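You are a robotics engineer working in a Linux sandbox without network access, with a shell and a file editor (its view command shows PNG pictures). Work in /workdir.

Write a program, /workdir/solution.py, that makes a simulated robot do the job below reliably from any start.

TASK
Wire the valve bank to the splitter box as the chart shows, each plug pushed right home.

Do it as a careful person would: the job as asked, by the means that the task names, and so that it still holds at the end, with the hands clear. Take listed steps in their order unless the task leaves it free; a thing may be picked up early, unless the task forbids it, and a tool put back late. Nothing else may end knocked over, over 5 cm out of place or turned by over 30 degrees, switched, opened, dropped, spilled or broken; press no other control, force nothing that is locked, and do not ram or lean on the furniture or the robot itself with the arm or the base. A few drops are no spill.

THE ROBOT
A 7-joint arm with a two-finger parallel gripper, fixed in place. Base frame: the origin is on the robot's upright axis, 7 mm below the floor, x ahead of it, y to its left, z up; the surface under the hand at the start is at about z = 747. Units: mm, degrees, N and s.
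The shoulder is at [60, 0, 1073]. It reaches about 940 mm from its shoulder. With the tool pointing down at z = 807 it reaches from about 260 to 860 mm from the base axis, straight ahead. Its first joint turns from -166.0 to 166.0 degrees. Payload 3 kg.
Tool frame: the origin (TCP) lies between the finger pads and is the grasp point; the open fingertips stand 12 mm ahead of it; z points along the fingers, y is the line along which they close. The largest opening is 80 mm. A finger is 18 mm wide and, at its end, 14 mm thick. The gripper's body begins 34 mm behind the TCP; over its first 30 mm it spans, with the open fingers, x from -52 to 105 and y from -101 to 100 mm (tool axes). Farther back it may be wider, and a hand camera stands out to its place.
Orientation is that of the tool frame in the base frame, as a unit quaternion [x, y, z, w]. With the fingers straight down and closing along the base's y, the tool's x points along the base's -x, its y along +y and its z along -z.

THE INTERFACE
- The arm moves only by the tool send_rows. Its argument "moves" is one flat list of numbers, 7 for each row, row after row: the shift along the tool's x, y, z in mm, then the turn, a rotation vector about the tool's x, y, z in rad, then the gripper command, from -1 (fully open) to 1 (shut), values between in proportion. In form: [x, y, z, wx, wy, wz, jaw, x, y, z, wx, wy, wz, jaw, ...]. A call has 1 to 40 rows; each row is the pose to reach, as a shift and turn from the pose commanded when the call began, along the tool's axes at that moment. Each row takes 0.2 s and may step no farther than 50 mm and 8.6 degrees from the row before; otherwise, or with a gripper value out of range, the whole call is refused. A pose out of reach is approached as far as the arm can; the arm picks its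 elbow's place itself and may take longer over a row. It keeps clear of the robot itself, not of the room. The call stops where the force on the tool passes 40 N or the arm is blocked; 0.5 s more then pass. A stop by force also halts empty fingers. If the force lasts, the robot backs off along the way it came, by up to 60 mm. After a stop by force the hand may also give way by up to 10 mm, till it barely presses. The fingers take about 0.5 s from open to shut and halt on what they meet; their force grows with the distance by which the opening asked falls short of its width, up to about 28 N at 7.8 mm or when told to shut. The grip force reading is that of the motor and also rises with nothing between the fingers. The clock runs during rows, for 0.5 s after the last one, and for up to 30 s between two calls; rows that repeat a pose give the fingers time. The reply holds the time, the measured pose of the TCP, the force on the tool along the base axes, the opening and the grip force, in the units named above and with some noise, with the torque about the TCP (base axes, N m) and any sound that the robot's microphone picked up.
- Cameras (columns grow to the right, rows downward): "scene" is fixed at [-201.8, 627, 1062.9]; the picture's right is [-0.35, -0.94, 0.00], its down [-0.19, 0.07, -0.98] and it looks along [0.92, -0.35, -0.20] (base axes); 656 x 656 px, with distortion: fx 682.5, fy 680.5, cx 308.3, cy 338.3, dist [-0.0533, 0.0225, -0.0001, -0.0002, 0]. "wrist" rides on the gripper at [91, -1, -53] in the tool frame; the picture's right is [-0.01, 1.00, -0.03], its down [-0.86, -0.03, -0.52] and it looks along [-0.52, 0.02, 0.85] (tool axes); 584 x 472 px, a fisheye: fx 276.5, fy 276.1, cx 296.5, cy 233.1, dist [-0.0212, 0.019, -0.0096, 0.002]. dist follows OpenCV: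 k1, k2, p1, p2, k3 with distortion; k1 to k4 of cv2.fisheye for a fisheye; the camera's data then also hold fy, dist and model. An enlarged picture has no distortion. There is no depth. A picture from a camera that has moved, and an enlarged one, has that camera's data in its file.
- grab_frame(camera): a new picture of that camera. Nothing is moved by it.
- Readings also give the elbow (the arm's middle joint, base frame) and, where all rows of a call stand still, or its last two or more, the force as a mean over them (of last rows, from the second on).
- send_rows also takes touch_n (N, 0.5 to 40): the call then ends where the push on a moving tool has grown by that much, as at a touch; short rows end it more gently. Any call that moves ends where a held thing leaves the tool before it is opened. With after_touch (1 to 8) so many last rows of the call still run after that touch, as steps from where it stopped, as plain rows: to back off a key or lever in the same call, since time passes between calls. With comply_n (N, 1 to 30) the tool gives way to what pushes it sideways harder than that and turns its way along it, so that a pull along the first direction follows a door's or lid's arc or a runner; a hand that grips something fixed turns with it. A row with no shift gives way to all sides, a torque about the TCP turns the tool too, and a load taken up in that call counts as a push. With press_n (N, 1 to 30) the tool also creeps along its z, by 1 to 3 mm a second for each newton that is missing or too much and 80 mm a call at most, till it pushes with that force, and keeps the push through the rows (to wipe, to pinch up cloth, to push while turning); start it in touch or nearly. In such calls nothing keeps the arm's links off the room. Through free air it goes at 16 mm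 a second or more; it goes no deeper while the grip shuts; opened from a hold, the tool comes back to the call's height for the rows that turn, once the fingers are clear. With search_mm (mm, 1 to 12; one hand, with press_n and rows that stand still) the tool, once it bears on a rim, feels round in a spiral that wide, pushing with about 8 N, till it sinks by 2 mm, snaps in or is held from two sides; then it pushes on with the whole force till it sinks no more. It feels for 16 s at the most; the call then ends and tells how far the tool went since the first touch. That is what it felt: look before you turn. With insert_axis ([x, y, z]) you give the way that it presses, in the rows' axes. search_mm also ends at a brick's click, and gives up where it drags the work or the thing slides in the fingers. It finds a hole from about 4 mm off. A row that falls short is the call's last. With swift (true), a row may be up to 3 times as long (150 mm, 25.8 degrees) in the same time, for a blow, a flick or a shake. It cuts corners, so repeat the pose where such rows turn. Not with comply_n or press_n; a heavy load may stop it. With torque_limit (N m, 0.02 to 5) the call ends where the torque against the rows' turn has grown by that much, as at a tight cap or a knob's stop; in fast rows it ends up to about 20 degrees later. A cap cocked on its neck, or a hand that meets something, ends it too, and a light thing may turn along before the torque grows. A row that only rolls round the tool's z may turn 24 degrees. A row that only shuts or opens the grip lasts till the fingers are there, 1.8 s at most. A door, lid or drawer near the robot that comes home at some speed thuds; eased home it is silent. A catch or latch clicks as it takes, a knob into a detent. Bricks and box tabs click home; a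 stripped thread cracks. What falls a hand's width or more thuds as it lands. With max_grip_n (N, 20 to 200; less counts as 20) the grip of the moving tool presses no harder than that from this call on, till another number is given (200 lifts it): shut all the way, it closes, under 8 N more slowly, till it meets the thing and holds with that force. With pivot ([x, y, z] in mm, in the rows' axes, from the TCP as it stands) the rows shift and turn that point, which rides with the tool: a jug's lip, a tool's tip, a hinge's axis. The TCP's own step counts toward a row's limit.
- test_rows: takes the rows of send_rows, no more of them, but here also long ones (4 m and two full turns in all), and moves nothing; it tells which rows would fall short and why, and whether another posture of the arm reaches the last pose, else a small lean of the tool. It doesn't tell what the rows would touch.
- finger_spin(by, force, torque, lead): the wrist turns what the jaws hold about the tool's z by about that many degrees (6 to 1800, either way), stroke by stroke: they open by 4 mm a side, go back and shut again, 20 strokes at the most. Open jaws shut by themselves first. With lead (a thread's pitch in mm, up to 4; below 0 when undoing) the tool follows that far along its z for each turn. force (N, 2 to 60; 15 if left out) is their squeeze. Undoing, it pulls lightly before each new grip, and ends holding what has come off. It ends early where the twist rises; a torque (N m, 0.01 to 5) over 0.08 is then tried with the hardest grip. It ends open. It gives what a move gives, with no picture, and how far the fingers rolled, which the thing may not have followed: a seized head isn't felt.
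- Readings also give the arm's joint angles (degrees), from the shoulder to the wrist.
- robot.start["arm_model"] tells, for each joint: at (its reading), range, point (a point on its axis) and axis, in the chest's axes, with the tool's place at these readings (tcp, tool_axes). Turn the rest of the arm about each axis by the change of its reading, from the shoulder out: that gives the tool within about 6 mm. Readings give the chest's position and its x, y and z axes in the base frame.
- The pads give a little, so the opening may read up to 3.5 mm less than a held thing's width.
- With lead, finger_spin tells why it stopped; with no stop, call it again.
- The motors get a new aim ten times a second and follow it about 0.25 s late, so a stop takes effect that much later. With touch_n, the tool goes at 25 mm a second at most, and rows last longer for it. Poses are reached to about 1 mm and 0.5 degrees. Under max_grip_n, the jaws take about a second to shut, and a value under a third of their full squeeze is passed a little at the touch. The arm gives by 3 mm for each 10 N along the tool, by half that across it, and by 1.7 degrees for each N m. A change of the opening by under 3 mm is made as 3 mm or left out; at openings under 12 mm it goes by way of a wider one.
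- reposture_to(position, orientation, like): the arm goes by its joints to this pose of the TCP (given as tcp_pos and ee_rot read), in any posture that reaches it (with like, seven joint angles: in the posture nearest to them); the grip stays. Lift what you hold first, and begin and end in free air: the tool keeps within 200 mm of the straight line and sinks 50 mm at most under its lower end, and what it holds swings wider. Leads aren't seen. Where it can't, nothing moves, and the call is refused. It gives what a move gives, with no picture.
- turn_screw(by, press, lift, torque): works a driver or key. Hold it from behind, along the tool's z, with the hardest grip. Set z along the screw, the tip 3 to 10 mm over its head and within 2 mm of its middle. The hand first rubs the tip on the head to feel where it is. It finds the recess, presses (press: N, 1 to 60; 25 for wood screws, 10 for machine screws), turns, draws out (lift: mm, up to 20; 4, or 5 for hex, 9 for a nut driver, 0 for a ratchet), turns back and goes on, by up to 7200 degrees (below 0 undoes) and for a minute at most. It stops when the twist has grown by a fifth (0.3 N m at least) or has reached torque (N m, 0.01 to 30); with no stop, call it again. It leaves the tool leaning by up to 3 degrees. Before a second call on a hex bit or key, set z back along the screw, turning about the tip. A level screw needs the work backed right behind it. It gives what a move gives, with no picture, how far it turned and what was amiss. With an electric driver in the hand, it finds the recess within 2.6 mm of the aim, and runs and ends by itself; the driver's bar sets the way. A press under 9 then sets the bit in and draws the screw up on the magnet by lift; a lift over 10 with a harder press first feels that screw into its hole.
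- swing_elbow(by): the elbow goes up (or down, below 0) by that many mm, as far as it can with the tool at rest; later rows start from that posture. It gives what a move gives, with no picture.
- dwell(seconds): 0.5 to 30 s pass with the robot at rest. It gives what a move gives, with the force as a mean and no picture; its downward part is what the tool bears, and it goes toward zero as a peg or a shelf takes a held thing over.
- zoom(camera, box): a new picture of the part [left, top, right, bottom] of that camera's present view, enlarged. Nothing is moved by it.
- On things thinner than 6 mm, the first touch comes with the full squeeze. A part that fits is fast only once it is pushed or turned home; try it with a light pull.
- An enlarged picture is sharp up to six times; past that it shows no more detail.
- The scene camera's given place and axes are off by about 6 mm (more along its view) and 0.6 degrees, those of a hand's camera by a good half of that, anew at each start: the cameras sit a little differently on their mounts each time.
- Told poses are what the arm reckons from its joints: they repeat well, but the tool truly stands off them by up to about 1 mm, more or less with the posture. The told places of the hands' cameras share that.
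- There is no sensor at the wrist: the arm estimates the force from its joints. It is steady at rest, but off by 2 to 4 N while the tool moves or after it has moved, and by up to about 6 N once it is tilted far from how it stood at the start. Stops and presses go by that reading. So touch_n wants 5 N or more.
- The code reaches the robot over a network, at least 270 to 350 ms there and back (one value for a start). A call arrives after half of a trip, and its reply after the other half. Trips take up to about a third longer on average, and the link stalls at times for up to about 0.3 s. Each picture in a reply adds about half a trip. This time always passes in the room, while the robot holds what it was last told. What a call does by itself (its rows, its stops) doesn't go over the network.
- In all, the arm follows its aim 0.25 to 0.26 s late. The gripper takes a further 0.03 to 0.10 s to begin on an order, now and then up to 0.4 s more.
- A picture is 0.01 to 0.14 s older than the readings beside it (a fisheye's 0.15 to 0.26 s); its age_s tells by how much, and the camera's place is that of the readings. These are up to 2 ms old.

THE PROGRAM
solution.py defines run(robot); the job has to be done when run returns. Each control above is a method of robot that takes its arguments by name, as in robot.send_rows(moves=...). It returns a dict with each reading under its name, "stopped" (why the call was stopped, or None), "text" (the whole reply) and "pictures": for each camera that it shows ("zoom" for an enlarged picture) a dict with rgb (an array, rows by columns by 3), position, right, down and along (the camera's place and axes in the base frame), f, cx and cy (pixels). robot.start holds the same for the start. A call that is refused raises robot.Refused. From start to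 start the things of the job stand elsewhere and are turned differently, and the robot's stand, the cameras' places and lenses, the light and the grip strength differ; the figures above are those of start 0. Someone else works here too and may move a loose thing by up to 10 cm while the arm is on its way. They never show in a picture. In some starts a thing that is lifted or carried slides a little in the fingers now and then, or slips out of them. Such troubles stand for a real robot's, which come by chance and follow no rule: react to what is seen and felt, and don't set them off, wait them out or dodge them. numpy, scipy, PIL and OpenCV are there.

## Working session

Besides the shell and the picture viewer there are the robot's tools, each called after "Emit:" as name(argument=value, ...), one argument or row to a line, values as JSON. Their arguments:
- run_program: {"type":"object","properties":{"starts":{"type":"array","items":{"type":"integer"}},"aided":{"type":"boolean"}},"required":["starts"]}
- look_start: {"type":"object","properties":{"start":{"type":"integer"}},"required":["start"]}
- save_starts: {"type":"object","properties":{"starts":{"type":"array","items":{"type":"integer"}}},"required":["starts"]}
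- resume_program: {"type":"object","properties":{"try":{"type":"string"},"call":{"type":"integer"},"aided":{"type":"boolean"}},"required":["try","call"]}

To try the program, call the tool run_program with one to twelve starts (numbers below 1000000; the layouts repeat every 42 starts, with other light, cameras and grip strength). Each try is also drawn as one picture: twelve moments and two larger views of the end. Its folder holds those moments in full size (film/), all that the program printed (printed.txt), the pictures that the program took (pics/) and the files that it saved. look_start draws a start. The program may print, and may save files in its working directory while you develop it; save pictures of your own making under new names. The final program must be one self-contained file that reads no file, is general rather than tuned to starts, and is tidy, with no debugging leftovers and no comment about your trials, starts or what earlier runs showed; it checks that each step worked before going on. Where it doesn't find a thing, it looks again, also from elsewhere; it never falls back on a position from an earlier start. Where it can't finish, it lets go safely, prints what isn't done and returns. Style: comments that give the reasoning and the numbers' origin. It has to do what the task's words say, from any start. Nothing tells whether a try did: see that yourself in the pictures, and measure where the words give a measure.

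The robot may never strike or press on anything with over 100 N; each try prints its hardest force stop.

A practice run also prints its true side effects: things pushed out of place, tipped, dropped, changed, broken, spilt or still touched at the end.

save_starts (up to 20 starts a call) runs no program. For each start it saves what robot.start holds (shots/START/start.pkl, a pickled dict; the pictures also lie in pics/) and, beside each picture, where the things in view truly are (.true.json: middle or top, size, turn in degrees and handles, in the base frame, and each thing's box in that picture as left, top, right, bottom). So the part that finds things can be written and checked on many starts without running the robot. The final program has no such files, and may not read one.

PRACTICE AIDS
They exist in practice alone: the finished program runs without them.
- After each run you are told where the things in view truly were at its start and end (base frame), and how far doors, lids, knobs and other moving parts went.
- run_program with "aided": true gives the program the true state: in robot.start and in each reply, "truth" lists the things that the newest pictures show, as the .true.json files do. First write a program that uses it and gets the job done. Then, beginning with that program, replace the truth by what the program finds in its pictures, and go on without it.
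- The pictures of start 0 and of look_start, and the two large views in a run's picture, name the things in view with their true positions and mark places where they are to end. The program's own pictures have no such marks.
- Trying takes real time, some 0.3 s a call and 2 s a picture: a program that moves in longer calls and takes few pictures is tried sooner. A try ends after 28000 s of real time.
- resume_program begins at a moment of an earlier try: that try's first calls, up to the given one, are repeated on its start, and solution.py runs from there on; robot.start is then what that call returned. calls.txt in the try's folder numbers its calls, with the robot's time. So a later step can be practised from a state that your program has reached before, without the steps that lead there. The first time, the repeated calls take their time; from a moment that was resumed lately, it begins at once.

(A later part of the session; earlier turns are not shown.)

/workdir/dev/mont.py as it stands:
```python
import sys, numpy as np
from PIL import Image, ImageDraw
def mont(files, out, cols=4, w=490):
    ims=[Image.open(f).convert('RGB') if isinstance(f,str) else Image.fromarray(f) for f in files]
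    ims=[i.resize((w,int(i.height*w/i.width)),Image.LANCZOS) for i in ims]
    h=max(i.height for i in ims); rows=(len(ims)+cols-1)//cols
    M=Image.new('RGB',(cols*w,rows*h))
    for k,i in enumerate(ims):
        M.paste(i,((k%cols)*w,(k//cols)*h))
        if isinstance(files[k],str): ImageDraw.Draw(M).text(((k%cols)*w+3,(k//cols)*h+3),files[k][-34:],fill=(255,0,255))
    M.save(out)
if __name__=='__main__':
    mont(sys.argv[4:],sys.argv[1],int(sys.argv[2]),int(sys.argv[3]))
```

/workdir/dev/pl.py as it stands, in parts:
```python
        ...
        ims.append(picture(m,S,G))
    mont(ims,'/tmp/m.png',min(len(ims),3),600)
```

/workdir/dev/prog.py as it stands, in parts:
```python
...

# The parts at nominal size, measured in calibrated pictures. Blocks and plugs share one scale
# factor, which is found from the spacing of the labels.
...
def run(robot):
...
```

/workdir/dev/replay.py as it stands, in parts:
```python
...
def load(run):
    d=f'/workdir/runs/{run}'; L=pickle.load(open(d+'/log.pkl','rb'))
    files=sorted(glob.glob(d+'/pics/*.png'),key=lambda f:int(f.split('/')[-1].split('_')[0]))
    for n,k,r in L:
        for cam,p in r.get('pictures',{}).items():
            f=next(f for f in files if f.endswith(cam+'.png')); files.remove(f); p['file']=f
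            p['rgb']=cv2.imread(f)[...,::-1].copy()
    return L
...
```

View /workdir/runs/020_start12/film.png

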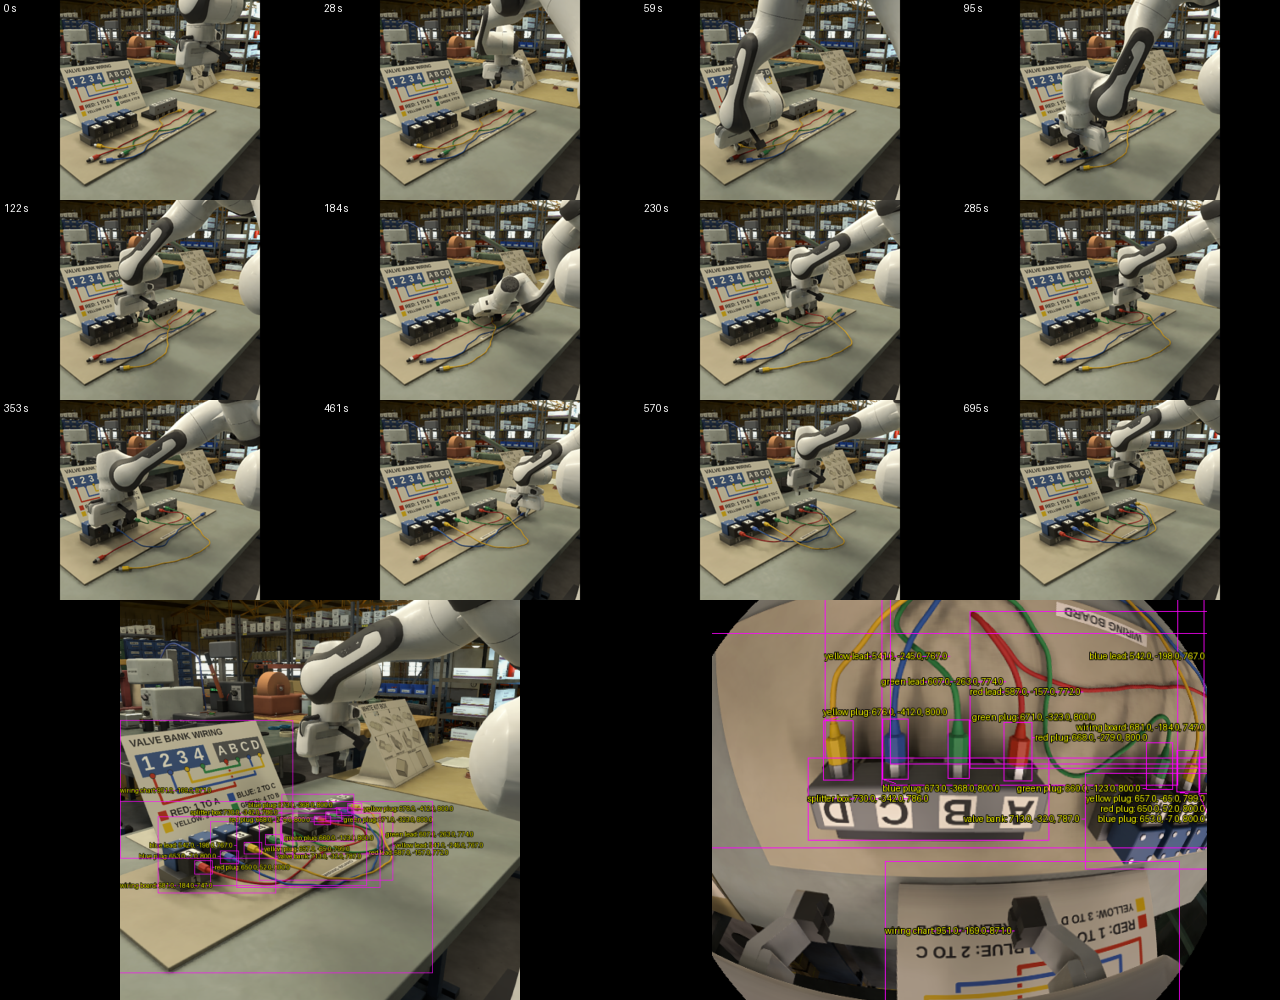

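Emit:
run_program(
  starts=[56,99,142,187,231,275,320,364,407,422,465,510],
)

```text
start 56: the program ran to its end; ended at 586 s after 319 calls; force stops 0; side effects: none; picture: runs/021_start56/film.png
truly, at the start (base frame, mm): yellow lead middle [565.0, 353.0, 754.0]; yellow plug middle [354.0, 559.0, 759.0], turned 46.0 degrees; yellow plug middle [776.0, 146.0, 759.0], turned -134.0 degrees; red lead middle [516.0, 353.0, 754.0]; red plug middle [306.0, 560.0, 759.0], turned 46.0 degrees; red plug middle [727.0, 147.0, 759.0], turned -134.0 degrees; green lead middle [521.0, 312.0, 754.0]; green plug middle [308.0, 509.0, 759.0], turned 44.0 degrees; green plug middle [718.0, 97.0, 759.0], turned -129.0 degrees; blue lead middle [473.0, 314.0, 754.0]; blue plug middle [260.0, 510.0, 759.0], turned 55.0 degrees; blue plug middle [677.0, 110.0, 759.0], turned -144.0 degrees; valve bank middle [504.0, 526.0, 789.0], turned -44.0 degrees; wiring board middle [584.0, 393.0, 747.0], turned -44.0 degrees
truly, at the end (base frame, mm): yellow lead middle [515.0, 286.0, 768.0]; yellow plug middle [485.0, 463.0, 801.0], turned -45.0 degrees; yellow plug middle [735.0, 219.0, 802.0], turned -44.0 degrees; red lead middle [490.0, 346.0, 773.0]; red plug middle [398.0, 549.0, 802.0], turned -157.0 degrees; red plug middle [635.0, 317.0, 802.0], turned -43.0 degrees; green lead middle [534.0, 300.0, 770.0]; green plug middle [528.0, 421.0, 802.0], turned -45.0 degrees; green plug middle [668.0, 284.0, 802.0], turned -44.0 degrees; blue lead middle [495.0, 286.0, 765.0]; blue plug middle [441.0, 506.0, 802.0], turned -44.0 degrees; blue plug middle [702.0, 252.0, 802.0], turned -45.0 degrees; splitter box middle [727.0, 311.0, 788.0], turned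 -44.0 degrees; wiring board middle [585.0, 394.0, 747.0], turned -44.0 degrees; valve bank middle [506.0, 528.0, 789.0], turned -44.0 degrees; wiring chart middle [679.0, 681.0, 866.0], turned -44.0 degrees
[319] All eight plugs are home.

start 99: the program ran to its end; ended at 573 s after 320 calls; force stops 0; side effects: none; picture: runs/021_start99/film.png
truly, at the start (base frame, mm): yellow lead middle [611.0, -215.0, 760.0]; yellow plug middle [615.0, 71.0, 764.0], turned 17.0 degrees; yellow plug middle [620.0, -504.0, 764.0], turned -175.0 degrees; red lead middle [588.0, -173.0, 760.0]; red plug middle [591.0, 119.0, 764.0], turned 0.0 degrees; red plug middle [586.0, -466.0, 764.0], turned 179.0 degrees; green lead middle [585.0, -197.0, 762.0]; green plug middle [555.0, 52.0, 764.0], turned 53.0 degrees; green plug middle [561.0, -472.0, 764.0], turned -174.0 degrees; blue lead middle [546.0, -171.0, 762.0]; blue plug middle [539.0, 98.0, 764.0], turned -37.0 degrees; blue plug middle [528.0, -454.0, 764.0], turned -180.0 degrees
truly, at the end (base frame, mm): yellow lead middle [595.0, -218.0, 773.0]; yellow plug middle [652.0, -72.0, 804.0], turned -91.0 degrees; yellow plug middle [649.0, -418.0, 803.0], turned -91.0 degrees; red lead middle [568.0, -162.0, 778.0]; red plug middle [653.0, 39.0, 803.0], turned 23.0 degrees; red plug middle [650.0, -291.0, 803.0], turned -90.0 degrees; green lead middle [571.0, -199.0, 775.0]; green plug middle [651.0, -128.0, 803.0], turned -90.0 degrees; green plug middle [650.0, -333.0, 803.0], turned -90.0 degrees; blue lead middle [530.0, -185.0, 774.0]; blue plug middle [652.0, -16.0, 803.0], turned -91.0 degrees; blue plug middle [649.0, -375.0, 803.0], turned -90.0 degrees; splitter box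 middle [705.0, -355.0, 790.0], turned -90.0 degrees; wiring board middle [666.0, -194.0, 753.0], turned -90.0 degrees; wiring chart middle [942.0, -206.0, 886.0], turned -91.0 degrees; valve bank middle [707.0, -44.0, 791.0], turned -91.0 degrees
[320] All eight plugs are home.

start 142: the program ran to its end; ended at 631 s after 342 calls; force stops 0; side effects: none; picture: runs/021_start142/film.png
truly, at the start (base frame, mm): yellow lead middle [572.0, 385.0, 758.0]; yellow plug middle [345.0, 565.0, 762.0], turned 49.0 degrees; yellow plug middle [794.0, 201.0, 762.0], turned -117.0 degrees; red lead middle [539.0, 364.0, 759.0]; red plug middle [331.0, 520.0, 762.0], turned 53.0 degrees; red plug middle [740.0, 179.0, 762.0], turned -124.0 degrees; green lead middle [526.0, 331.0, 759.0]; green plug middle [300.0, 489.0, 762.0], turned 46.0 degrees; green plug middle [734.0, 144.0, 762.0], turned -117.0 degrees; blue lead middle [490.0, 320.0, 757.0]; blue plug middle [266.0, 489.0, 762.0], turned 37.0 degrees; blue plug middle [699.0, 125.0, 762.0], turned -134.0 degrees; splitter box middle [729.0, 341.0, 788.0], turned -41.0 degrees
truly, at the end (base frame, mm): yellow lead middle [581.0, 360.0, 770.0]; yellow plug middle [481.0, 486.0, 801.0], turned -42.0 degrees; yellow plug middle [743.0, 259.0, 801.0], turned -128.0 degrees; red lead middle [515.0, 370.0, 778.0]; red plug middle [398.0, 558.0, 801.0], turned -40.0 degrees; red plug middle [647.0, 342.0, 801.0], turned -41.0 degrees; green lead middle [538.0, 331.0, 778.0]; green plug middle [523.0, 449.0, 801.0], turned -42.0 degrees; green plug middle [679.0, 314.0, 801.0], turned 140.0 degrees; blue lead middle [496.0, 315.0, 769.0]; blue plug middle [439.0, 522.0, 801.0],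 turned -41.0 degrees; blue plug middle [711.0, 287.0, 801.0], turned -41.0 degrees; splitter box middle [731.0, 342.0, 788.0], turned -41.0 degrees; wiring board middle [583.0, 417.0, 751.0], turned -41.0 degrees; wiring chart middle [805.0, 601.0, 873.0], turned -40.0 degrees; valve bank middle [496.0, 545.0, 789.0], turned -41.0 degrees
[342] All eight plugs are home.

start 187: the program ran to its end; ended at 986 s after 499 calls; force stops 0; side effects: none; picture: runs/021_start187/film.png
truly, at the start (base frame, mm): yellow lead middle [544.0, 420.0, 748.0]; yellow plug middle [354.0, 605.0, 753.0], turned 13.0 degrees; yellow plug middle [776.0, 262.0, 753.0], turned -107.0 degrees; red lead middle [536.0, 408.0, 748.0]; red plug middle [325.0, 574.0, 753.0], turned 28.0 degrees; red plug middle [758.0, 240.0, 753.0], turned -127.0 degrees; green lead middle [537.0, 373.0, 748.0]; green plug middle [297.0, 547.0, 753.0], turned 53.0 degrees; green plug middle [769.0, 189.0, 753.0], turned -127.0 degrees; blue lead middle [493.0, 372.0, 748.0]; blue plug middle [272.0, 524.0, 753.0], turned 20.0 degrees; blue plug middle [725.0, 201.0, 753.0], turned -138.0 degrees; wiring board middle [583.0, 468.0, 741.0], turned -37.0 degrees; splitter box middle [735.0, 403.0, 784.0], turned -37.0 degrees; valve bank middle [487.0, 590.0, 785.0], turned -37.0 degrees
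truly, at the end (base frame, mm): yellow lead middle [531.0, 336.0, 767.0]; yellow plug middle [476.0, 521.0, 799.0], turned 143.0 degrees; yellow plug middle [758.0, 309.0, 799.0], turned 143.0 degrees; red lead middle [509.0, 412.0, 770.0]; red plug middle [373.0, 599.0, 799.0], turned -139.0 degrees; red plug middle [639.0, 398.0, 800.0], turned -37.0 degrees; green lead middle [546.0, 375.0, 767.0]; green plug middle [527.0, 482.0, 799.0], turned -39.0 degrees; green plug middle [678.0, 369.0, 800.0], turned -38.0 degrees; blue lead middle [511.0, 365.0, 764.0]; blue plug middle [425.0, 560.0, 799.0], turned -36.0 degrees; blue plug middle [718.0, 339.0, 799.0], turned -37.0 degrees; splitter box middle [737.0, 405.0, 784.0], turned -37.0 degrees; wiring board middle [585.0, 469.0, 741.0], turned -37.0 degrees; wiring chart middle [790.0, 666.0, 865.0], turned -37.0 degrees; valve bank middle [489.0, 592.0, 785.0], turned -37.0 degrees
[499] All eight plugs are home.

start 231: the program ran to its end; ended at 527 s after 300 calls; force stops 0; side effects: none; picture: runs/021_start231/film.png
truly, at the start (base frame, mm): yellow lead middle [184.0, 613.0, 752.0]; yellow plug middle [-111.0, 627.0, 757.0], turned 87.0 degrees; yellow plug middle [478.0, 599.0, 757.0], turned -93.0 degrees; red lead middle [147.0, 582.0, 752.0]; red plug middle [-148.0, 594.0, 757.0], turned 87.0 degrees; red plug middle [442.0, 567.0, 757.0], turned -93.0 degrees; green lead middle [173.0, 545.0, 752.0]; green plug middle [-111.0, 559.0, 757.0], turned 94.0 degrees; green plug middle [453.0, 518.0, 757.0], turned -112.0 degrees; blue lead middle [149.0, 512.0, 752.0]; blue plug middle [-146.0, 526.0, 757.0], turned 87.0 degrees; blue plug middle [444.0, 499.0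, 757.0], turned -93.0 degrees
truly, at the end (base frame, mm): yellow lead middle [193.0, 522.0, 770.0]; yellow plug middle [50.0, 642.0, 799.0], turned -3.0 degrees; yellow plug middle [400.0, 626.0, 800.0], turned -2.0 degrees; red lead middle [132.0, 558.0, 771.0]; red plug middle [-72.0, 648.0, 800.0], turned 157.0 degrees; red plug middle [260.0, 632.0, 800.0], turned -2.0 degrees; green lead middle [172.0, 529.0, 772.0]; green plug middle [112.0, 639.0, 801.0], turned -3.0 degrees; green plug middle [306.0, 630.0, 800.0], turned -121.0 degrees; blue lead middle [166.0, 514.0, 766.0]; blue plug middle [-11.0, 645.0, 800.0], turned -2.0 degrees; blue plug middle [353.0, 628.0, 800.0], turned -3.0 degrees; splitter box middle [332.0, 690.0, 786.0], turned -3.0 degrees; wiring board middle [171.0, 657.0, 745.0], turned -3.0 degrees; wiring chart middle [183.0, 934.0, 868.0], turned -3.0 degrees; valve bank middle [23.0, 704.0, 787.0], turned -3.0 degrees
[300] All eight plugs are home.

start 275: the program ran to its end; ended at 595 s after 334 calls; force stops 0; side effects: none; picture: runs/021_start275/film.png
truly, at the start (base frame, mm): yellow lead middle [668.0, 240.0, 745.0]; yellow plug middle [478.0, 461.0, 750.0], turned 39.0 degrees; yellow plug middle [850.0, 17.0, 750.0], turned -155.0 degrees; red lead middle [612.0, 249.0, 745.0]; red plug middle [429.0, 467.0, 750.0], turned 41.0 degrees; red plug middle [783.0, 21.0, 750.0], turned -135.0 degrees; green lead middle [619.0, 185.0, 745.0]; green plug middle [435.0, 401.0, 750.0], turned 28.0 degrees; green plug middle [816.0, -19.0, 750.0], turned -117.0 degrees; blue lead middle [568.0, 193.0, 745.0]; blue plug middle [380.0, 419.0, 750.0], turned 40.0 degrees; blue plug middle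 [756.0, -33.0, 750.0], turned -140.0 degrees
truly, at the end (base frame, mm): yellow lead middle [615.0, 172.0, 762.0]; yellow plug middle [598.0, 356.0, 791.0], turned -51.0 degrees; yellow plug middle [821.0, 88.0, 791.0], turned -50.0 degrees; red lead middle [591.0, 245.0, 761.0]; red plug middle [524.0, 446.0, 791.0], turned -50.0 degrees; red plug middle [735.0, 191.0, 791.0], turned -49.0 degrees; green lead middle [607.0, 182.0, 762.0]; green plug middle [635.0, 311.0, 791.0], turned -52.0 degrees; green plug middle [764.0, 157.0, 791.0], turned 129.0 degrees; blue lead middle [573.0, 202.0, 759.0]; blue plug middle [561.0, 401.0, 791.0], turned -50.0 degrees; blue plug middle [792.0, 123.0, 791.0], turned -51.0 degrees; valve bank middle [625.0, 416.0, 778.0], turned -50.0 degrees; wiring board middle [690.0, 275.0, 738.0], turned -50.0 degrees; wiring chart middle [897.0, 447.0, 867.0], turned -50.0 degrees; splitter box middle [823.0, 177.0, 778.0], turned -50.0 degrees
[334] All eight plugs are home.

start 320: the program ran to its end; ended at 689 s after 354 calls; force stops 0; side effects: none; picture: runs/021_start320/film.png
truly, at the start (base frame, mm): yellow lead middle [607.0, 402.0, 752.0]; yellow plug middle [397.0, 597.0, 756.0], turned 50.0 degrees; yellow plug middle [833.0, 237.0, 756.0], turned -111.0 degrees; red lead middle [569.0, 400.0, 752.0]; red plug middle [356.0, 581.0, 756.0], turned 51.0 degrees; red plug middle [785.0, 227.0, 756.0], turned -110.0 degrees; green lead middle [574.0, 364.0, 752.0]; green plug middle [356.0, 542.0, 756.0], turned 45.0 degrees; green plug middle [795.0, 205.0, 756.0], turned -93.0 degrees; blue lead middle [550.0, 352.0, 752.0]; blue plug middle [327.0, 524.0, 756.0], turned 45.0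 degrees; blue plug middle [761.0, 160.0, 756.0], turned -130.0 degrees
truly, at the end (base frame, mm): yellow lead middle [616.0, 321.0, 771.0]; yellow plug middle [534.0, 512.0, 799.0], turned -40.0 degrees; yellow plug middle [803.0, 288.0, 800.0], turned -41.0 degrees; red lead middle [553.0, 400.0, 770.0]; red plug middle [441.0, 590.0, 800.0], turned 140.0 degrees; red plug middle [696.0, 377.0, 800.0], turned -39.0 degrees; green lead middle [582.0, 352.0, 775.0]; green plug middle [581.0, 473.0, 800.0], turned -41.0 degrees; green plug middle [732.0, 347.0, 799.0], turned 141.0 degrees; blue lead middle [563.0, 364.0, 770.0]; blue plug middle [488.0, 551.0, 799.0], turned -40.0 degrees; blue plug middle [768.0, 317.0, 799.0], turned -39.0 degrees; splitter box middle [788.0, 379.0, 785.0], turned -40.0 degrees; wiring board middle [639.0, 451.0, 745.0], turned -40.0 degrees; valve bank middle [550.0, 578.0, 786.0], turned -40.0 degrees; wiring chart middle [810.0, 689.0, 882.0], turned -40.0 degrees
[354] All eight plugs are home.

start 364: the program ran to its end; ended at 645 s after 342 calls; force stops 0; side effects: none; picture: runs/021_start364/film.png
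truly, at the start (base frame, mm): yellow lead middle [576.0, -236.0, 742.0]; yellow plug middle [584.0, 58.0, 746.0], turned -2.0 degrees; yellow plug middle [567.0, -529.0, 746.0], turned 178.0 degrees; red lead middle [543.0, -200.0, 742.0]; red plug middle [551.0, 94.0, 746.0], turned -2.0 degrees; red plug middle [534.0, -493.0, 746.0], turned 178.0 degrees; green lead middle [522.0, -226.0, 742.0]; green plug middle [517.0, 58.0, 746.0], turned 12.0 degrees; green plug middle [494.0, -501.0, 746.0], turned 147.0 degrees; blue lead middle [485.0, -209.0, 743.0]; blue plug middle [484.0, 72.0, 746.0], turned -19.0 degrees; blue plug middle [466.0, -496.0, 746.0], turned 178.0 degrees; valve bank middle [662.0, -73.0, 775.0], turned -92.0 degrees; wiring board middle [618.0, -222.0, 735.0], turned -92.0 degrees; splitter box middle [653.0, -383.0, 774.0], turned -92.0 degrees
truly, at the end (base frame, mm): yellow lead middle [482.0, -247.0, 759.0]; yellow plug middle [606.0, -101.0, 787.0], turned -92.0 degrees; yellow plug middle [596.0, -448.0, 787.0], turned -92.0 degrees; red lead middle [525.0, -187.0, 759.0]; red plug middle [610.0, 15.0, 787.0], turned 160.0 degrees; red plug middle [600.0, -315.0, 787.0], turned -91.0 degrees; green lead middle [523.0, -232.0, 764.0]; green plug middle [605.0, -159.0, 788.0], turned -91.0 degrees; green plug middle [599.0, -360.0, 787.0], turned 89.0 degrees; blue lead middle [499.0, -211.0, 760.0]; blue plug middle [608.0, -42.0, 787.0], turned -92.0 degrees; blue plug middle [598.0, -404.0, 787.0], turned -91.0 degrees; splitter box middle [656.0, -383.0, 774.0], turned -92.0 degrees; wiring board middle [620.0, -222.0, 735.0], turned -92.0 degrees; wiring chart middle [903.0, -202.0, 854.0], turned -94.0 degrees; valve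 bank middle [665.0, -73.0, 775.0], turned -92.0 degrees
[342] All eight plugs are home.

start 407: the program ran to its end; ended at 608 s after 344 calls; force stops 0; side effects: none; picture: runs/021_start407/film.png
truly, at the start (base frame, mm): yellow lead middle [626.0, -87.0, 756.0]; yellow plug middle [633.0, 199.0, 760.0], turned 2.0 degrees; yellow plug middle [635.0, -366.0, 760.0], turned -173.0 degrees; red lead middle [603.0, -63.0, 756.0]; red plug middle [600.0, 229.0, 760.0], turned 7.0 degrees; red plug middle [600.0, -356.0, 760.0], turned -180.0 degrees; green lead middle [565.0, -97.0, 756.0]; green plug middle [564.0, 194.0, 760.0], turned 0.0 degrees; green plug middle [553.0, -385.0, 760.0], turned 164.0 degrees; blue lead middle [538.0, -67.0, 756.0]; blue plug middle [530.0, 228.0, 760.0], turned 0.0 degrees; blue plug middle [532.0, -361.0, 760.0], turned 179.0 degrees; valve bank middle [714.0, 69.0, 790.0], turned -90.0 degrees; wiring board middle [675.0, -81.0, 749.0], turned -90.0 degrees
truly, at the end (base frame, mm): yellow lead middle [540.0, -117.0, 770.0]; yellow plug middle [656.0, 39.0, 803.0], turned -90.0 degrees; yellow plug middle [658.0, -311.0, 803.0], turned -90.0 degrees; red lead middle [581.0, -48.0, 772.0]; red plug middle [656.0, 160.0, 803.0], turned -90.0 degrees; red plug middle [657.0, -172.0, 803.0], turned -89.0 degrees; green lead middle [568.0, -112.0, 775.0]; green plug middle [656.0, -22.0, 803.0], turned -91.0 degrees; green plug middle [657.0, -219.0, 803.0], turned -89.0 degrees; blue lead middle [548.0, -70.0, 770.0]; blue plug middle [656.0, 99.0, 803.0], turned -90.0 degrees; blue plug middle [657.0, -265.0, 803.0], turned -90.0 degrees; splitter box middle [718.0, -241.0, 789.0],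 turned -90.0 degrees; wiring board middle [677.0, -81.0, 749.0], turned -90.0 degrees; wiring chart middle [951.0, -70.0, 871.0], turned -89.0 degrees; valve bank middle [717.0, 69.0, 790.0], turned -90.0 degrees
[344] All eight plugs are home.

start 422: the program ran to its end; ended at 718 s after 377 calls; force stops 0; side effects: none; picture: runs/021_start422/film.png
truly, at the start (base frame, mm): yellow lead middle [607.0, 392.0, 752.0]; yellow plug middle [390.0, 586.0, 756.0], turned 56.0 degrees; yellow plug middle [813.0, 193.0, 756.0], turned -127.0 degrees; red lead middle [536.0, 404.0, 752.0]; red plug middle [330.0, 583.0, 756.0], turned 66.0 degrees; red plug middle [744.0, 224.0, 756.0], turned -141.0 degrees; green lead middle [546.0, 344.0, 752.0]; green plug middle [334.0, 535.0, 756.0], turned 70.0 degrees; green plug middle [769.0, 161.0, 756.0], turned -112.0 degrees; blue lead middle [523.0, 321.0, 751.0]; blue plug middle [314.0, 517.0, 756.0], turned 42.0 degrees; blue plug middle [746.0, 143.0, 756.0], turned -131.0 degrees
truly, at the end (base frame, mm): yellow lead middle [590.0, 324.0, 769.0]; yellow plug middle [520.0, 497.0, 799.0], turned -41.0 degrees; yellow plug middle [788.0, 272.0, 799.0], turned -38.0 degrees; red lead middle [506.0, 383.0, 766.0]; red plug middle [428.0, 574.0, 799.0], turned -40.0 degrees; red plug middle [682.0, 361.0, 799.0], turned -39.0 degrees; green lead middle [532.0, 298.0, 766.0]; green plug middle [566.0, 458.0, 798.0], turned -41.0 degrees; green plug middle [718.0, 332.0, 799.0], turned -40.0 degrees; blue lead middle [529.0, 336.0, 766.0]; blue plug middle [474.0, 536.0, 799.0], turned -40.0 degrees; blue plug middle [753.0, 302.0, 799.0], turned -40.0 degrees; valve bank middle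 [536.0, 562.0, 786.0], turned -40.0 degrees; wiring board middle [625.0, 434.0, 745.0], turned -40.0 degrees; wiring chart middle [798.0, 641.0, 878.0], turned -40.0 degrees; splitter box middle [774.0, 363.0, 785.0], turned -40.0 degrees
[377] All eight plugs are home.

start 465: the program ran to its end; ended at 642 s after 343 calls; force stops 0; side effects: none; picture: runs/021_start465/film.png
truly, at the start (base frame, mm): yellow lead middle [665.0, 263.0, 750.0]; yellow plug middle [468.0, 482.0, 754.0], turned 42.0 degrees; yellow plug middle [862.0, 45.0, 754.0], turned -138.0 degrees; red lead middle [617.0, 267.0, 750.0]; red plug middle [419.0, 485.0, 754.0], turned 42.0 degrees; red plug middle [814.0, 48.0, 754.0], turned -138.0 degrees; green lead middle [611.0, 222.0, 750.0]; green plug middle [421.0, 433.0, 754.0], turned 44.0 degrees; green plug middle [792.0, 11.0, 754.0], turned -139.0 degrees; blue lead middle [591.0, 225.0, 751.0]; blue plug middle [386.0, 413.0, 754.0], turned 57.0 degrees; blue plug middle [767.0, -1.0, 754.0], turned -138.0 degrees; wiring board middle [686.0, 303.0, 743.0], turned -48.0 degrees
truly, at the end (base frame, mm): yellow lead middle [619.0, 194.0, 767.0]; yellow plug middle [593.0, 381.0, 796.0], turned -48.0 degrees; yellow plug middle [827.0, 122.0, 796.0], turned -48.0 degrees; red lead middle [593.0, 267.0, 768.0]; red plug middle [514.0, 469.0, 796.0], turned -76.0 degrees; red plug middle [736.0, 223.0, 796.0], turned -47.0 degrees; green lead middle [622.0, 205.0, 770.0]; green plug middle [632.0, 337.0, 796.0], turned -49.0 degrees; green plug middle [766.0, 189.0, 796.0], turned 132.0 degrees; blue lead middle [598.0, 227.0, 765.0]; blue plug middle [553.0, 425.0, 796.0], turned -49.0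 degrees; blue plug middle [797.0, 156.0, 796.0], turned -47.0 degrees; splitter box middle [825.0, 212.0, 782.0], turned -48.0 degrees; wiring board middle [688.0, 304.0, 743.0], turned -48.0 degrees; wiring chart middle [906.0, 479.0, 874.0], turned -49.0 degrees; valve bank middle [617.0, 442.0, 783.0], turned -48.0 degrees
[343] All eight plugs are home.

start 510: the program ran to its end; ended at 754 s after 401 calls; force stops 0; side effects: none; picture: runs/021_start510/film.png
truly, at the start (base frame, mm): yellow lead middle [638.0, -13.0, 751.0]; yellow plug middle [600.0, 278.0, 755.0], turned 8.0 degrees; yellow plug middle [677.0, -304.0, 755.0], turned -172.0 degrees; red lead middle [598.0, -2.0, 751.0]; red plug middle [557.0, 271.0, 755.0], turned 0.0 degrees; red plug middle [639.0, -276.0, 755.0], turned -163.0 degrees; green lead middle [575.0, -17.0, 751.0]; green plug middle [533.0, 265.0, 755.0], turned 12.0 degrees; green plug middle [595.0, -302.0, 755.0], turned -174.0 degrees; blue lead middle [533.0, 3.0, 751.0]; blue plug middle [495.0, 294.0, 755.0], turned 8.0 degrees; blue plug middle [572.0, -288.0, 755.0], turned -172.0 degrees
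truly, at the end (base frame, mm): yellow lead middle [549.0, -36.0, 767.0]; yellow plug middle [646.0, 125.0, 796.0], turned -83.0 degrees; yellow plug middle [692.0, -220.0, 797.0], turned -83.0 degrees; red lead middle [568.0, 23.0, 771.0]; red plug middle [631.0, 241.0, 797.0], turned -83.0 degrees; red plug middle [674.0, -87.0, 797.0], turned -82.0 degrees; green lead middle [574.0, -30.0, 771.0]; green plug middle [654.0, 68.0, 797.0], turned -83.0 degrees; green plug middle [680.0, -132.0, 797.0], turned 99.0 degrees; blue lead middle [549.0, 0.0, 766.0]; blue plug middle [639.0, 183.0, 796.0], turned -83.0 degrees; blue plug middle [686.0, -176.0, 796.0], turned -82.0 degrees; splitter box middle [741.0, -146.0, 783.0], turned -82.0 degrees; wiring board middle [680.0, 8.0, 744.0], turned -82.0 degrees; wiring chart middle [959.0, 29.0, 879.0], turned -84.0 degrees; valve bank middle [700.0, 162.0, 784.0], turned -82.0 degrees
[401] All eight plugs are home.
```

```bash
cd /workdir/dev; cat > odd.py <<'E'
"""odd.py RUN: per start one line of turns, and in full only the unusual ones"""
import sys,subprocess,re
out=subprocess.run(['python3','brief.py',sys.argv[1]],capture_output=True,text=True).stdout
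for l in out.splitlines():
    l=re.sub(r'( w[\d.]*(?= ))+',lambda m:' w'+str(m.group(0).count('w')),l)
    m=re.fullmatch(r'\d+ (\w\w) (?:pinch|strai w\d H (\S+) F14 e\S+)( All eight plugs are home.)?',l)
    if l.startswith('=='): print('\n'+l,end='')
    elif l.startswith(' calibrated') and l.count('calibrated')==1 and 'S' not in l: w=l.split(); print(' cal',w[1],w[2],w[9],end=':')
    elif m and abs(float(m.group(2) or 0))<1.6: print(' '+m.group(1)+('' if m.group(2) else '~')+(' OK' if m.group(3) else ''),end='')
    else: print('\n   '+l[:400],end='\n   ')
E
python3 odd.py 021
```

```text
== 021_start142 cal 39 39 0.923: y3 g4 rA~ rA bC~ gB b2 bC yD r1~ r1 OK
== 021_start187 cal 39 39 1.078:
   28 y3 pinch HIDDEN
    b2 g4~ yD~ rA g4 gB~ y3~ gB bC
   288 y3 strai w6 H 2.6 F14 e3
    r1~ yD~
   359 r1 strai w6 H 2.3 F14 e4
    yD~ yD~ yD~ yD~ yD OK
== 021_start231 cal 38 35 1.022:
   28 y3 strai h0.91(2.2,-0.7,2.1) w2 H -1.7 F14 e5
    g4 rA
   129 gB strai w3 H 0.1 F14 e4 i3:1.0,-1.2
    b2
   195 bC strai w5 H 0.1 F14 e6 i3:1.0,-1.3
   
   233 yD strai w3 H -0.6 F14 e7 i3:0.99,-1.4
   
   267 r1 strai w5 H -0.6 F14 e2 i3:1.0,-1.3 All eight plugs are home.
   
== 021_start275 cal 39 39 0.974: y3
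   61 g4 strai h1.0(0.4,-2.8,-3.8) w3 H 0.3 F14 e2
   
   97 gB strai w1 H -1.6 F14 e2
    bC rA~ rA b2 yD~ r1 yD OK
== 021_start320 cal 39 39 1.015: y3 g4 yD~ gB~ bC rA~ rA b2 gB r1 yD OK
== 021_start364 cal 39 39 0.968: y3 g4 bC gB~ gB rA~ rA
   236 b2 strai w3 H 0.7 F14 e2 i3:1.0,-1.3
   
   273 yD strai w3 H -0.6 F14 e2 i3:1.0,-1.3
   
   310 r1 strai w3 H 0.2 F14 e1 i3:1.0,-1.4 All eight plugs are home.
   
== 021_start407 cal 39 39 1.012:
   28 y3 strai h0.87(1.0,-0.4,2.3) w4 H -1.2 F14 e1
    g4
   97 rA strai h0.92(1.0,-0.3,0.3) w2 H -0.3 F14 e2
    gB~
   146 b2 strai w4 H 0.3 F14 e2 i3:1.0,-1.2
   
   199 bC strai h0.97(-2.0,1.3,2.1) w3 H 2.3 F14 e6
   
   237 gB strai w3 H -0.2 F14 e4 i3:1.0,-1.2
   
   272 yD strai w5 H -0.1 F14 e4 i3:1.0,-1.2
   
   311 r1 strai w5 H 0.1 F14 e3 i3:1.0,-1.2 All eight plugs are home.
   
== 021_start422 cal 38 38 1.002: y3 g4~ gB~ bC yD
   170 rA pinch Setback: the fingers met something on the way down SHORT [0.3 -0.7 -4.9] [-0.3 0.2 -1.1] [1. 0. 0.] iD:0.99,-1.5
    g4 rA~ b2 gB rA r1 OK
== 021_start465 cal 38 38 0.988: y3 g4 rA gB~ b2
   187 bC strai h0.97(0.4,1.5,3.7) w2 H 0.4 F14 e-1
    gB yD~ r1 yD OK
== 021_start510 cal 38 38 0.968:
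   28 y3 strai h0.9(1.9,-1.1,1.5) w4 H 0.1 F14 e0
   
   64 g4 rake
    rA~
   94 g4 strai h1.0(5.0,-1.7,1.9) w6 H -1.2 F14 e2
   
   131 gB strai Setback: the fingers met something on the way down
    rA b2 gB~ bC gB yD
   370 r1 strai h0.9(0.4,-1.5,0.3) w2 H 0.4 F14 e4 All eight plugs are home.
   
== 021_start56 cal 38 38 1.021: y3 b2 g4 rA gB~
   180 bC strai w5 H 0.6 F14 e5 i3:1.0,-1.3
   
   220 gB strai w4 H 0.4 F14 e0 i3:1.0,-1.5
   
   257 yD strai w1 H -0.6 F14 e1 i3:1.0,-1.5
   
   290 r1 strai w1 H -0.6 F14 e3 i3:1.0,-1.4 All eight plugs are home.
   
== 021_start99 cal 39 37 0.924: y3 g4 bC rA~ rA gB b2 yD
   289 r1 strai h1.0(1.7,0.4,4.7) w4 H -0.2 F14 e3 All eight plugs are home.
   
```

```bash
cd /workdir/dev; grep -A4 "DO yellow plug for port D\|option yellow plug for port D" ../runs/021_start187/notes.txt | grep "port D\|width" | cut -c1-150; grep -h -B3 -A1 "met something" ../runs/021*/notes.txt | cut -c1-110; grep -h "inspect 3" ../runs/021_start{56,231,364}/notes.txt | awk '{printf "%s %s%s%s ", $1,$5,$6,$7}'; python3 - <<'E'
import pickle
L=pickle.load(open('/workdir/runs/020_start7/log.pkl','rb'))
print([t for t in L[-3][2].get('truth',L[-2][2].get('truth')) if 'yellow plug' in t['name']][:1])
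L=pickle.load(open('/workdir/runs/021_start422/log.pkl','rb'))
for c in range(174,178): print(L[c][2].get('tcp_pos'),L[c][2].get('gripper_width'),L[c][2].get('ft_force'),L[c][1]['moves'][-7:])
E
cat > shots.py <<'E'
"""shots.py run:call ..."""
from replay import *
ims=[]; C={}
for a in sys.argv[1:]:
    r,c=a.split(':'); c=int(c); L=C.get(r) or load(r); C={r:L}
    while not L[c][2].get('pictures'): c-=1
    im=list(L[c][2]['pictures'].values())[-1]['rgb'].copy(); cv2.putText(im,r[9:]+':'+str(c),(5,25),0,.8,(255,0,255),2); ims.append(cv2.resize(im,(584,472)))
mont(ims,'/tmp/m.png',min(len(ims),3),584)
E
python3 shots.py 021_start187:400 021_start187:432 021_start422:172 021_start510:133 019_start22:79 019_start25:202
```

```text
[93]   option yellow plug for port D [266. -42.   8.] [ 2. -0.] 0.0 23 ('pinch', np.float64(17.0), array([ 2., -0.]))
[93] DO yellow plug for port D pinch
[99]   width 7.9 16.2
[109]   option yellow plug for port D [ 167. -129.    8.] [-57.  -0.] 0.0 0 ('pinch', np.float64(15.0), array([123.,  -0.]))
[115]   width 15.2 16.2
[180]   option yellow plug for port D [ 169. -138.    7.] [-46.   6.] 0.0 0 ('straight', np.float64(0.6), array([-46.,   1.]))
[186]   width 15.2 16.2
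[212]   option yellow plug for port D [ 172. -137.    8.] [-53.  -0.] 0.54 0 ('pinch', np.float64(14.0), array([127.,  -0.]))
[218]   width 15.3 16.2
[251]   option yellow plug for port D [ 173. -135.    8.] [-61.  -0.] 0.0 0 ('pinch', np.float64(14.0), array([119.,  -0.]))
[257]   width 15.3 16.2
[343]   option yellow plug for port D [ 184. -145.    8.] [-67.  -0.] 0.0 0 ('pinch', np.float64(14.0), array([113.,  -0.]))
[343] DO yellow plug for port D pinch
[349]   width 15.2 16.2
[400]   option yellow plug for port D [ 195. -192.    0.] [-63.  -0.] 0.0 0 ('pinch', np.float64(14.0), array([117.,  -0.]))
[400] DO yellow plug for port D pinch
[406]   width 15.2 16.2
[416]   option yellow plug for port D [ 194. -208.    0.] [-70.  -0.] 0.0 0 ('pinch', np.float64(14.0), array([110.,  -0.]))
[416] DO yellow plug for port D pinch
[422]   width 15.2 16.2
[432]   option yellow plug for port D [ 193. -224.    0.] [-70.  -0.] 0.0 0 ('pinch', np.float64(14.0), array([110.,  -0.]))
[432] DO yellow plug for port D pinch
[438]   width 15.2 16.2
[448]   option yellow plug for port D [ 193. -210.    0.] [-70.  -0.] 0.0 0 ('pinch', np.float64(14.0), array([-50.,  -0.]))
[448] DO yellow plug for port D pinch
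[454]   width 15.2 16.2
[464]   option yellow plug for port D [ 195. -193.    0.] [-44.  -0.] 0.0 0 ('straight', np.float64(0.0), array([-44.,  -5.]))
[464] DO yellow plug for port D straight
[470]   width 15.3 16.2
[170] DO red plug for port A pinch
[172]   check 1.0 [ 0.  -0.3 -0. ] [-0.8 -0.   0. ]
[174]   down [ 1.3  1.2 39.7] [-2. -4.  8.] 26.3 stopped in row 4: the force on the tool changed by as much as
[174] Setback: the fingers met something on the way down
[175]   SHORT [ 0.3 -0.7 -4.9] [-0.3  0.2 -1.1] [1. 0. 0.]
--
[131] DO green plug for port B straight
[133]   check 1.0 [-1.2 -0.3 -0. ] [-0.4 -0.1  0. ]
[136]   down [ 0.2  0.5 10.9] [ 1. -0.  2.] 23.8 stopped in row 6: the force on the tool changed by as much as
[136] Setback: the fingers met something on the way down
[140]   block 0 [0.1 1.7] 0.1
[57] [-0.5-0.4] [88] [-0.7-0.1] [123] [-1.0.1] [214] [-1.30.4] [249] [-1.50.4] [284] [-1.50.4] [316] [-1.40.4] [54] [-0.3-0.4] [92] [-0.90.1] [159] [-1.20.1] [189] [-1.10.1] [225] [-1.30.1] [261] [-1.40.1] [297] [-1.30.2] [59] [-0.3-0.2] [95] [-0.9-0.1] [180] [-1.10.1] [265] [-1.30.1] [304] [-1.30.1] [339] [-1.40.] [{'name': 'yellow plug', 'centre': [481.0, 573.0, 801.0], 'size': [14.0, 14.0, 49.0], 'yaw': -41.0, 'tilt': 92, 'foot_top_z': [794.0, 809.0]}]
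[745.8, 224.9, 803.5] 26.3 [-3.9, -2.1, 8.3] [-4.604484765373211, -0.2706851432756079, 17.260805839872702, 0.00152826590190833, -0.00027192840662680173, 0.0008979977970367174, 0.3163505026641069]
[745.1, 225.7, 850.7] 26.9 [1.0, -0.6, 0.0] [13.604922218984486, 0.9137316230153091, -50.19374509642509, -6.332175927194339e-18, 1.3383874977700899e-17, -6.622799489830317e-17, 0.3163505026641069]
[746.3, 224.6, 915.6] 26.9 [-0.4, -0.7, 0.0] [15.76755371485247, 0.26083165376289036, -62.874136930209716, -0.0187949116458949, 0.0037057854096449235, -0.00527969426954271, 0.3163505026641069]
[516.2, 539.0, 876.3] 79.5 [0.3, -0.5, 1.0] [350.09713794375637, -111.76457672739394, 134.0668597513198, 0.2882356572954269, -0.14108964116040582, -2.0837448926738786, -1.0]
```

View /tmp/m.png

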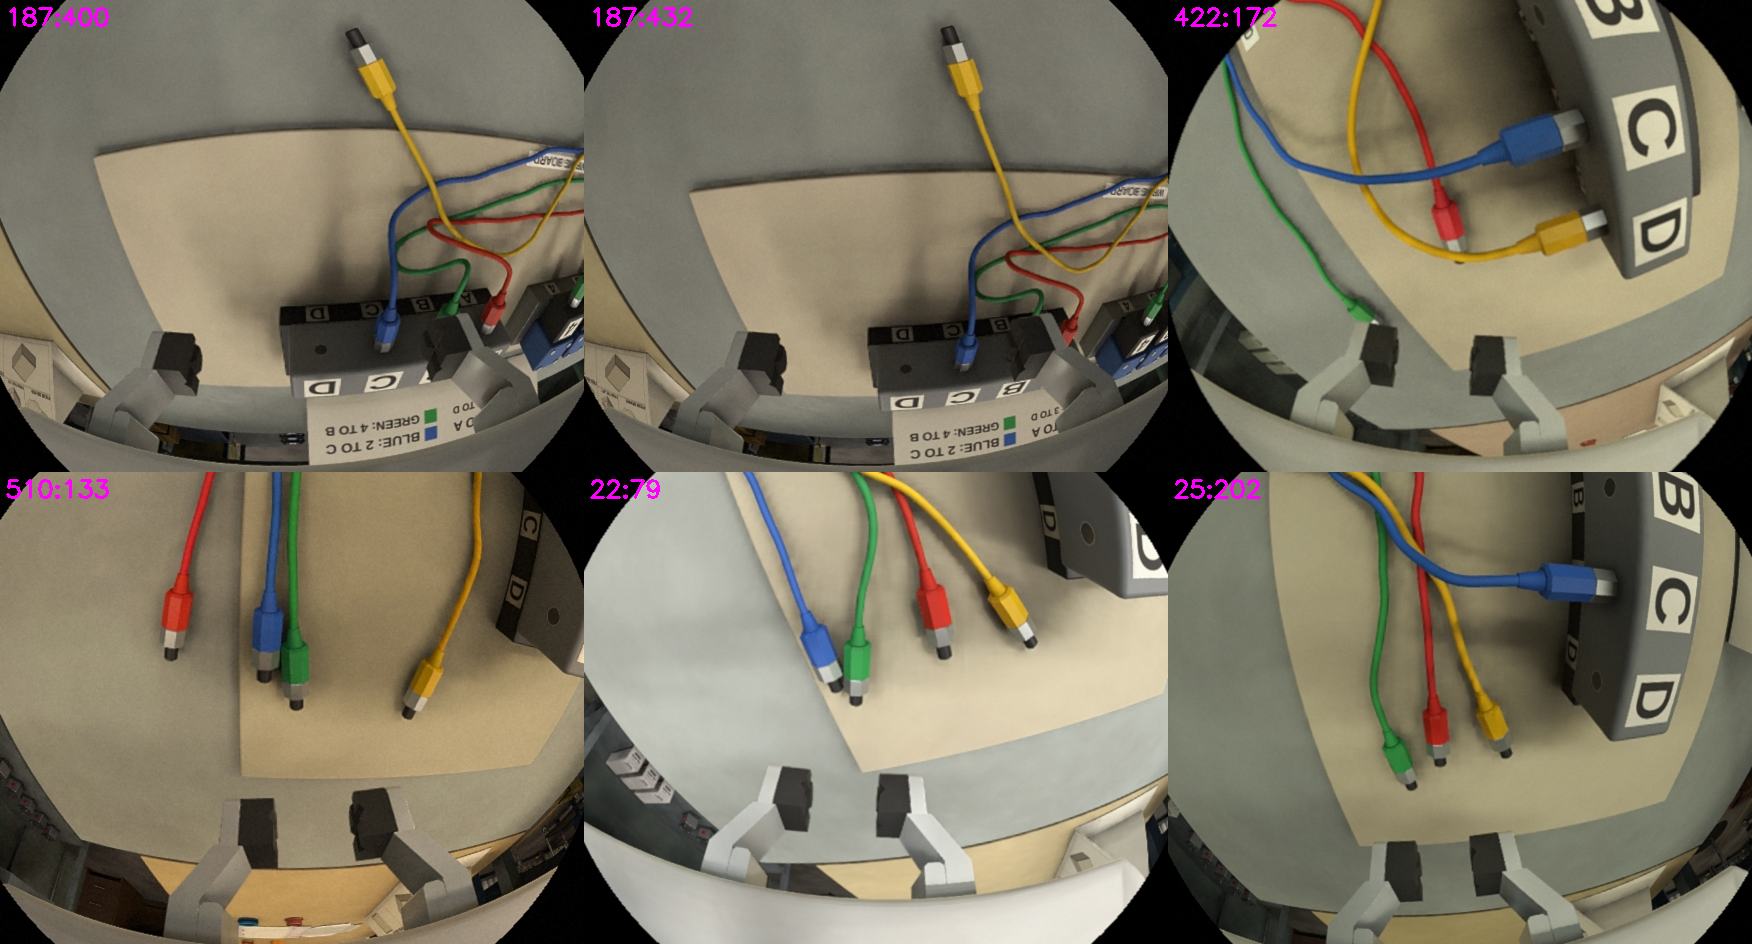

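```bash
cd /workdir/dev; grep "^\[131\]" ../runs/021_start510/notes.txt | cut -c1-140; grep "^\[77\]" ../runs/019_start22/notes.txt| cut -c1-140;  grep "^\[200\]" ../runs/019_start25/notes.txt| cut -c1-140; cat > insp.py <<'E'
import sys,glob,re
for d in sorted(glob.glob('/workdir/runs/'+sys.argv[1]+'*')):
    R={}
    for l in open(d+'/notes.txt'):
        m=re.match(r'\[\d+\]\s+inspect (\w) \S+ \[\s*(-?[\d.]+)',l)
        if m: R.setdefault(m[1],[]).append(float(m[2]))
    print(d[-8:].rjust(8),' '.join(f'{k}:{R[k][0]:4.1f}>{R[k][-1]:4.1f}' for k in sorted(R)))
E
python3 insp.py 021; python3 pl.py 019_start22:77:g 019_start25:200:r
```

```text
[131]   option green plug for port B [ 291. -128.    7.] [ 8. -0.] 0.0 0 ('straight', np.float64(0.0), array([ 8., -5.]))
[131]   option yellow plug for port D [295. -45.   7.] [-8. -0.] 0.0 0 ('straight', np.float64(0.0), array([-8., -5.]))
[131] DO green plug for port B straight
[77]   option red plug for port A [269. -75.   8.] [ 1. -0.] 0.53 0 ('straight', np.float64(1.8), array([  1., -20.]))
[77]   option green plug for port B [ 289. -125.    8.] [-20.  -0.] 0.19 0 ('straight', np.float64(2.1), array([-20.,  -5.]))
[77]   option yellow plug for port D [278. -33.   8.] [28. -0.] 0.0 26 ('pinch', np.float64(16.0), array([ 8., -0.]))
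[77] DO green plug for port B straight
[200]   option red plug for port A [267. -75.   7.] [ 0. -0.] 0.34 0 ('straight', np.float64(11.8), array([  0., -15.]))
[200]   option green plug for port B [ 287. -102.    7.] [10. -0.] 0 0 ('pinch', np.float64(14.1), array([10., -0.]))
[200]   option yellow plug for port D [267. -42.   7.] [21. -0.] 0.14 13 ('pinch', np.float64(16.7), array([  1., -15.]))
[200] DO red plug for port A straight
start142 1:-0.4>-0.4 2:-0.2>-0.5 3:-0.4>-0.5 4:-0.1>-0.4 A:-0.2> 0.2 B: 0.1>-0.1 C: 0.5> 0.0 D:-0.2>-0.2
start187 1:-0.6>-0.8 2:-0.7>-0.9 3:-0.5>-0.8 4:-0.5>-0.6 A:-1.1>-0.3 B:-0.1>-0.1 C: 0.2>-0.2 D:-0.3>-0.3
start231 1:-0.4>-0.4 2:-0.3>-0.3 3:-0.3>-1.3 4: 0.0>-0.1 A:-0.2>-0.3 B:-0.1>-0.3 C:-0.2>-0.1 D:-0.5>-0.6
start275 1:-0.5>-0.6 2:-0.4>-0.5 3:-0.2>-0.8 4:-0.2>-0.4 A:-0.1>-0.1 B: 0.1>-0.4 C:-0.1> 0.0 D:-0.3>-0.3
start320 1:-0.3>-0.6 2:-0.2>-0.2 3:-0.3>-1.0 4:-0.2>-0.5 A: 0.0>-0.3 B:-0.0>-0.5 C: 0.2>-0.3 D:-0.3>-0.3
start364 1:-0.7>-0.7 2:-0.4>-0.7 3:-0.3>-1.4 4:-0.2>-0.5 A:-0.3>-0.5 B:-0.1>-0.3 C: 0.1>-0.0 D:-0.2>-0.4
start407 1:-0.5>-0.5 2:-0.5>-0.6 3:-0.3>-1.2 4:-0.3>-0.4 A:-0.2>-0.3 B: 0.0>-0.1 C: 0.3> 0.1 D:-0.0>-0.2
start422 1:-0.7>-0.7 2:-0.4>-0.6 3:-0.5>-1.0 4:-0.0>-1.1 A:-0.3>-0.4 B:-0.3>-0.3 C: 0.1> 0.0 D:-0.4>-1.1
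start465 1:-0.5>-0.7 2:-0.3>-0.7 3:-0.5>-0.9 4:-0.2>-0.7 A: 0.0>-0.5 B:-0.2>-0.4 C:-0.0>-0.4 D:-0.4>-0.4
start510 1:-0.5>-0.5 2:-0.3>-0.5 3:-0.3>-0.8 4:-0.2>-0.4 A:-0.2>-0.2 B: 0.1>-0.2 C: 0.3>-0.2 D: 0.0>-0.2
_start56 1:-0.7>-0.7 2:-0.5>-0.5 3:-0.5>-1.4 4:-0.5>-0.5 A:-0.2>-0.3 B:-0.2>-0.2 C:-0.2>-0.3 D:-0.6>-0.6
_start99 1:-0.4>-0.4 2: 0.0>-0.2 3:-0.5>-0.3 4:-0.2>-0.4 A: 0.0>-0.2 B: 0.2>-0.3 C: 0.3> 0.3 D:-0.5>-0.5
019_start22:77:g [ 289.4  -125.3     7.67] ('straight', np.float64(2.1), array([-0.31,  0.  , -3.49]), array([-20.46,  -5.  ,   0.  ]), np.float64(24.336107130662477)) 0.9
019_start25:200:r [267.31 -75.34   7.06] ('straight', np.float64(11.8), array([-5.55,  0.  , -3.8 ]), array([  0.48, -15.  ,   0.  ]), np.float64(18.612858414166837)) 1.0
```

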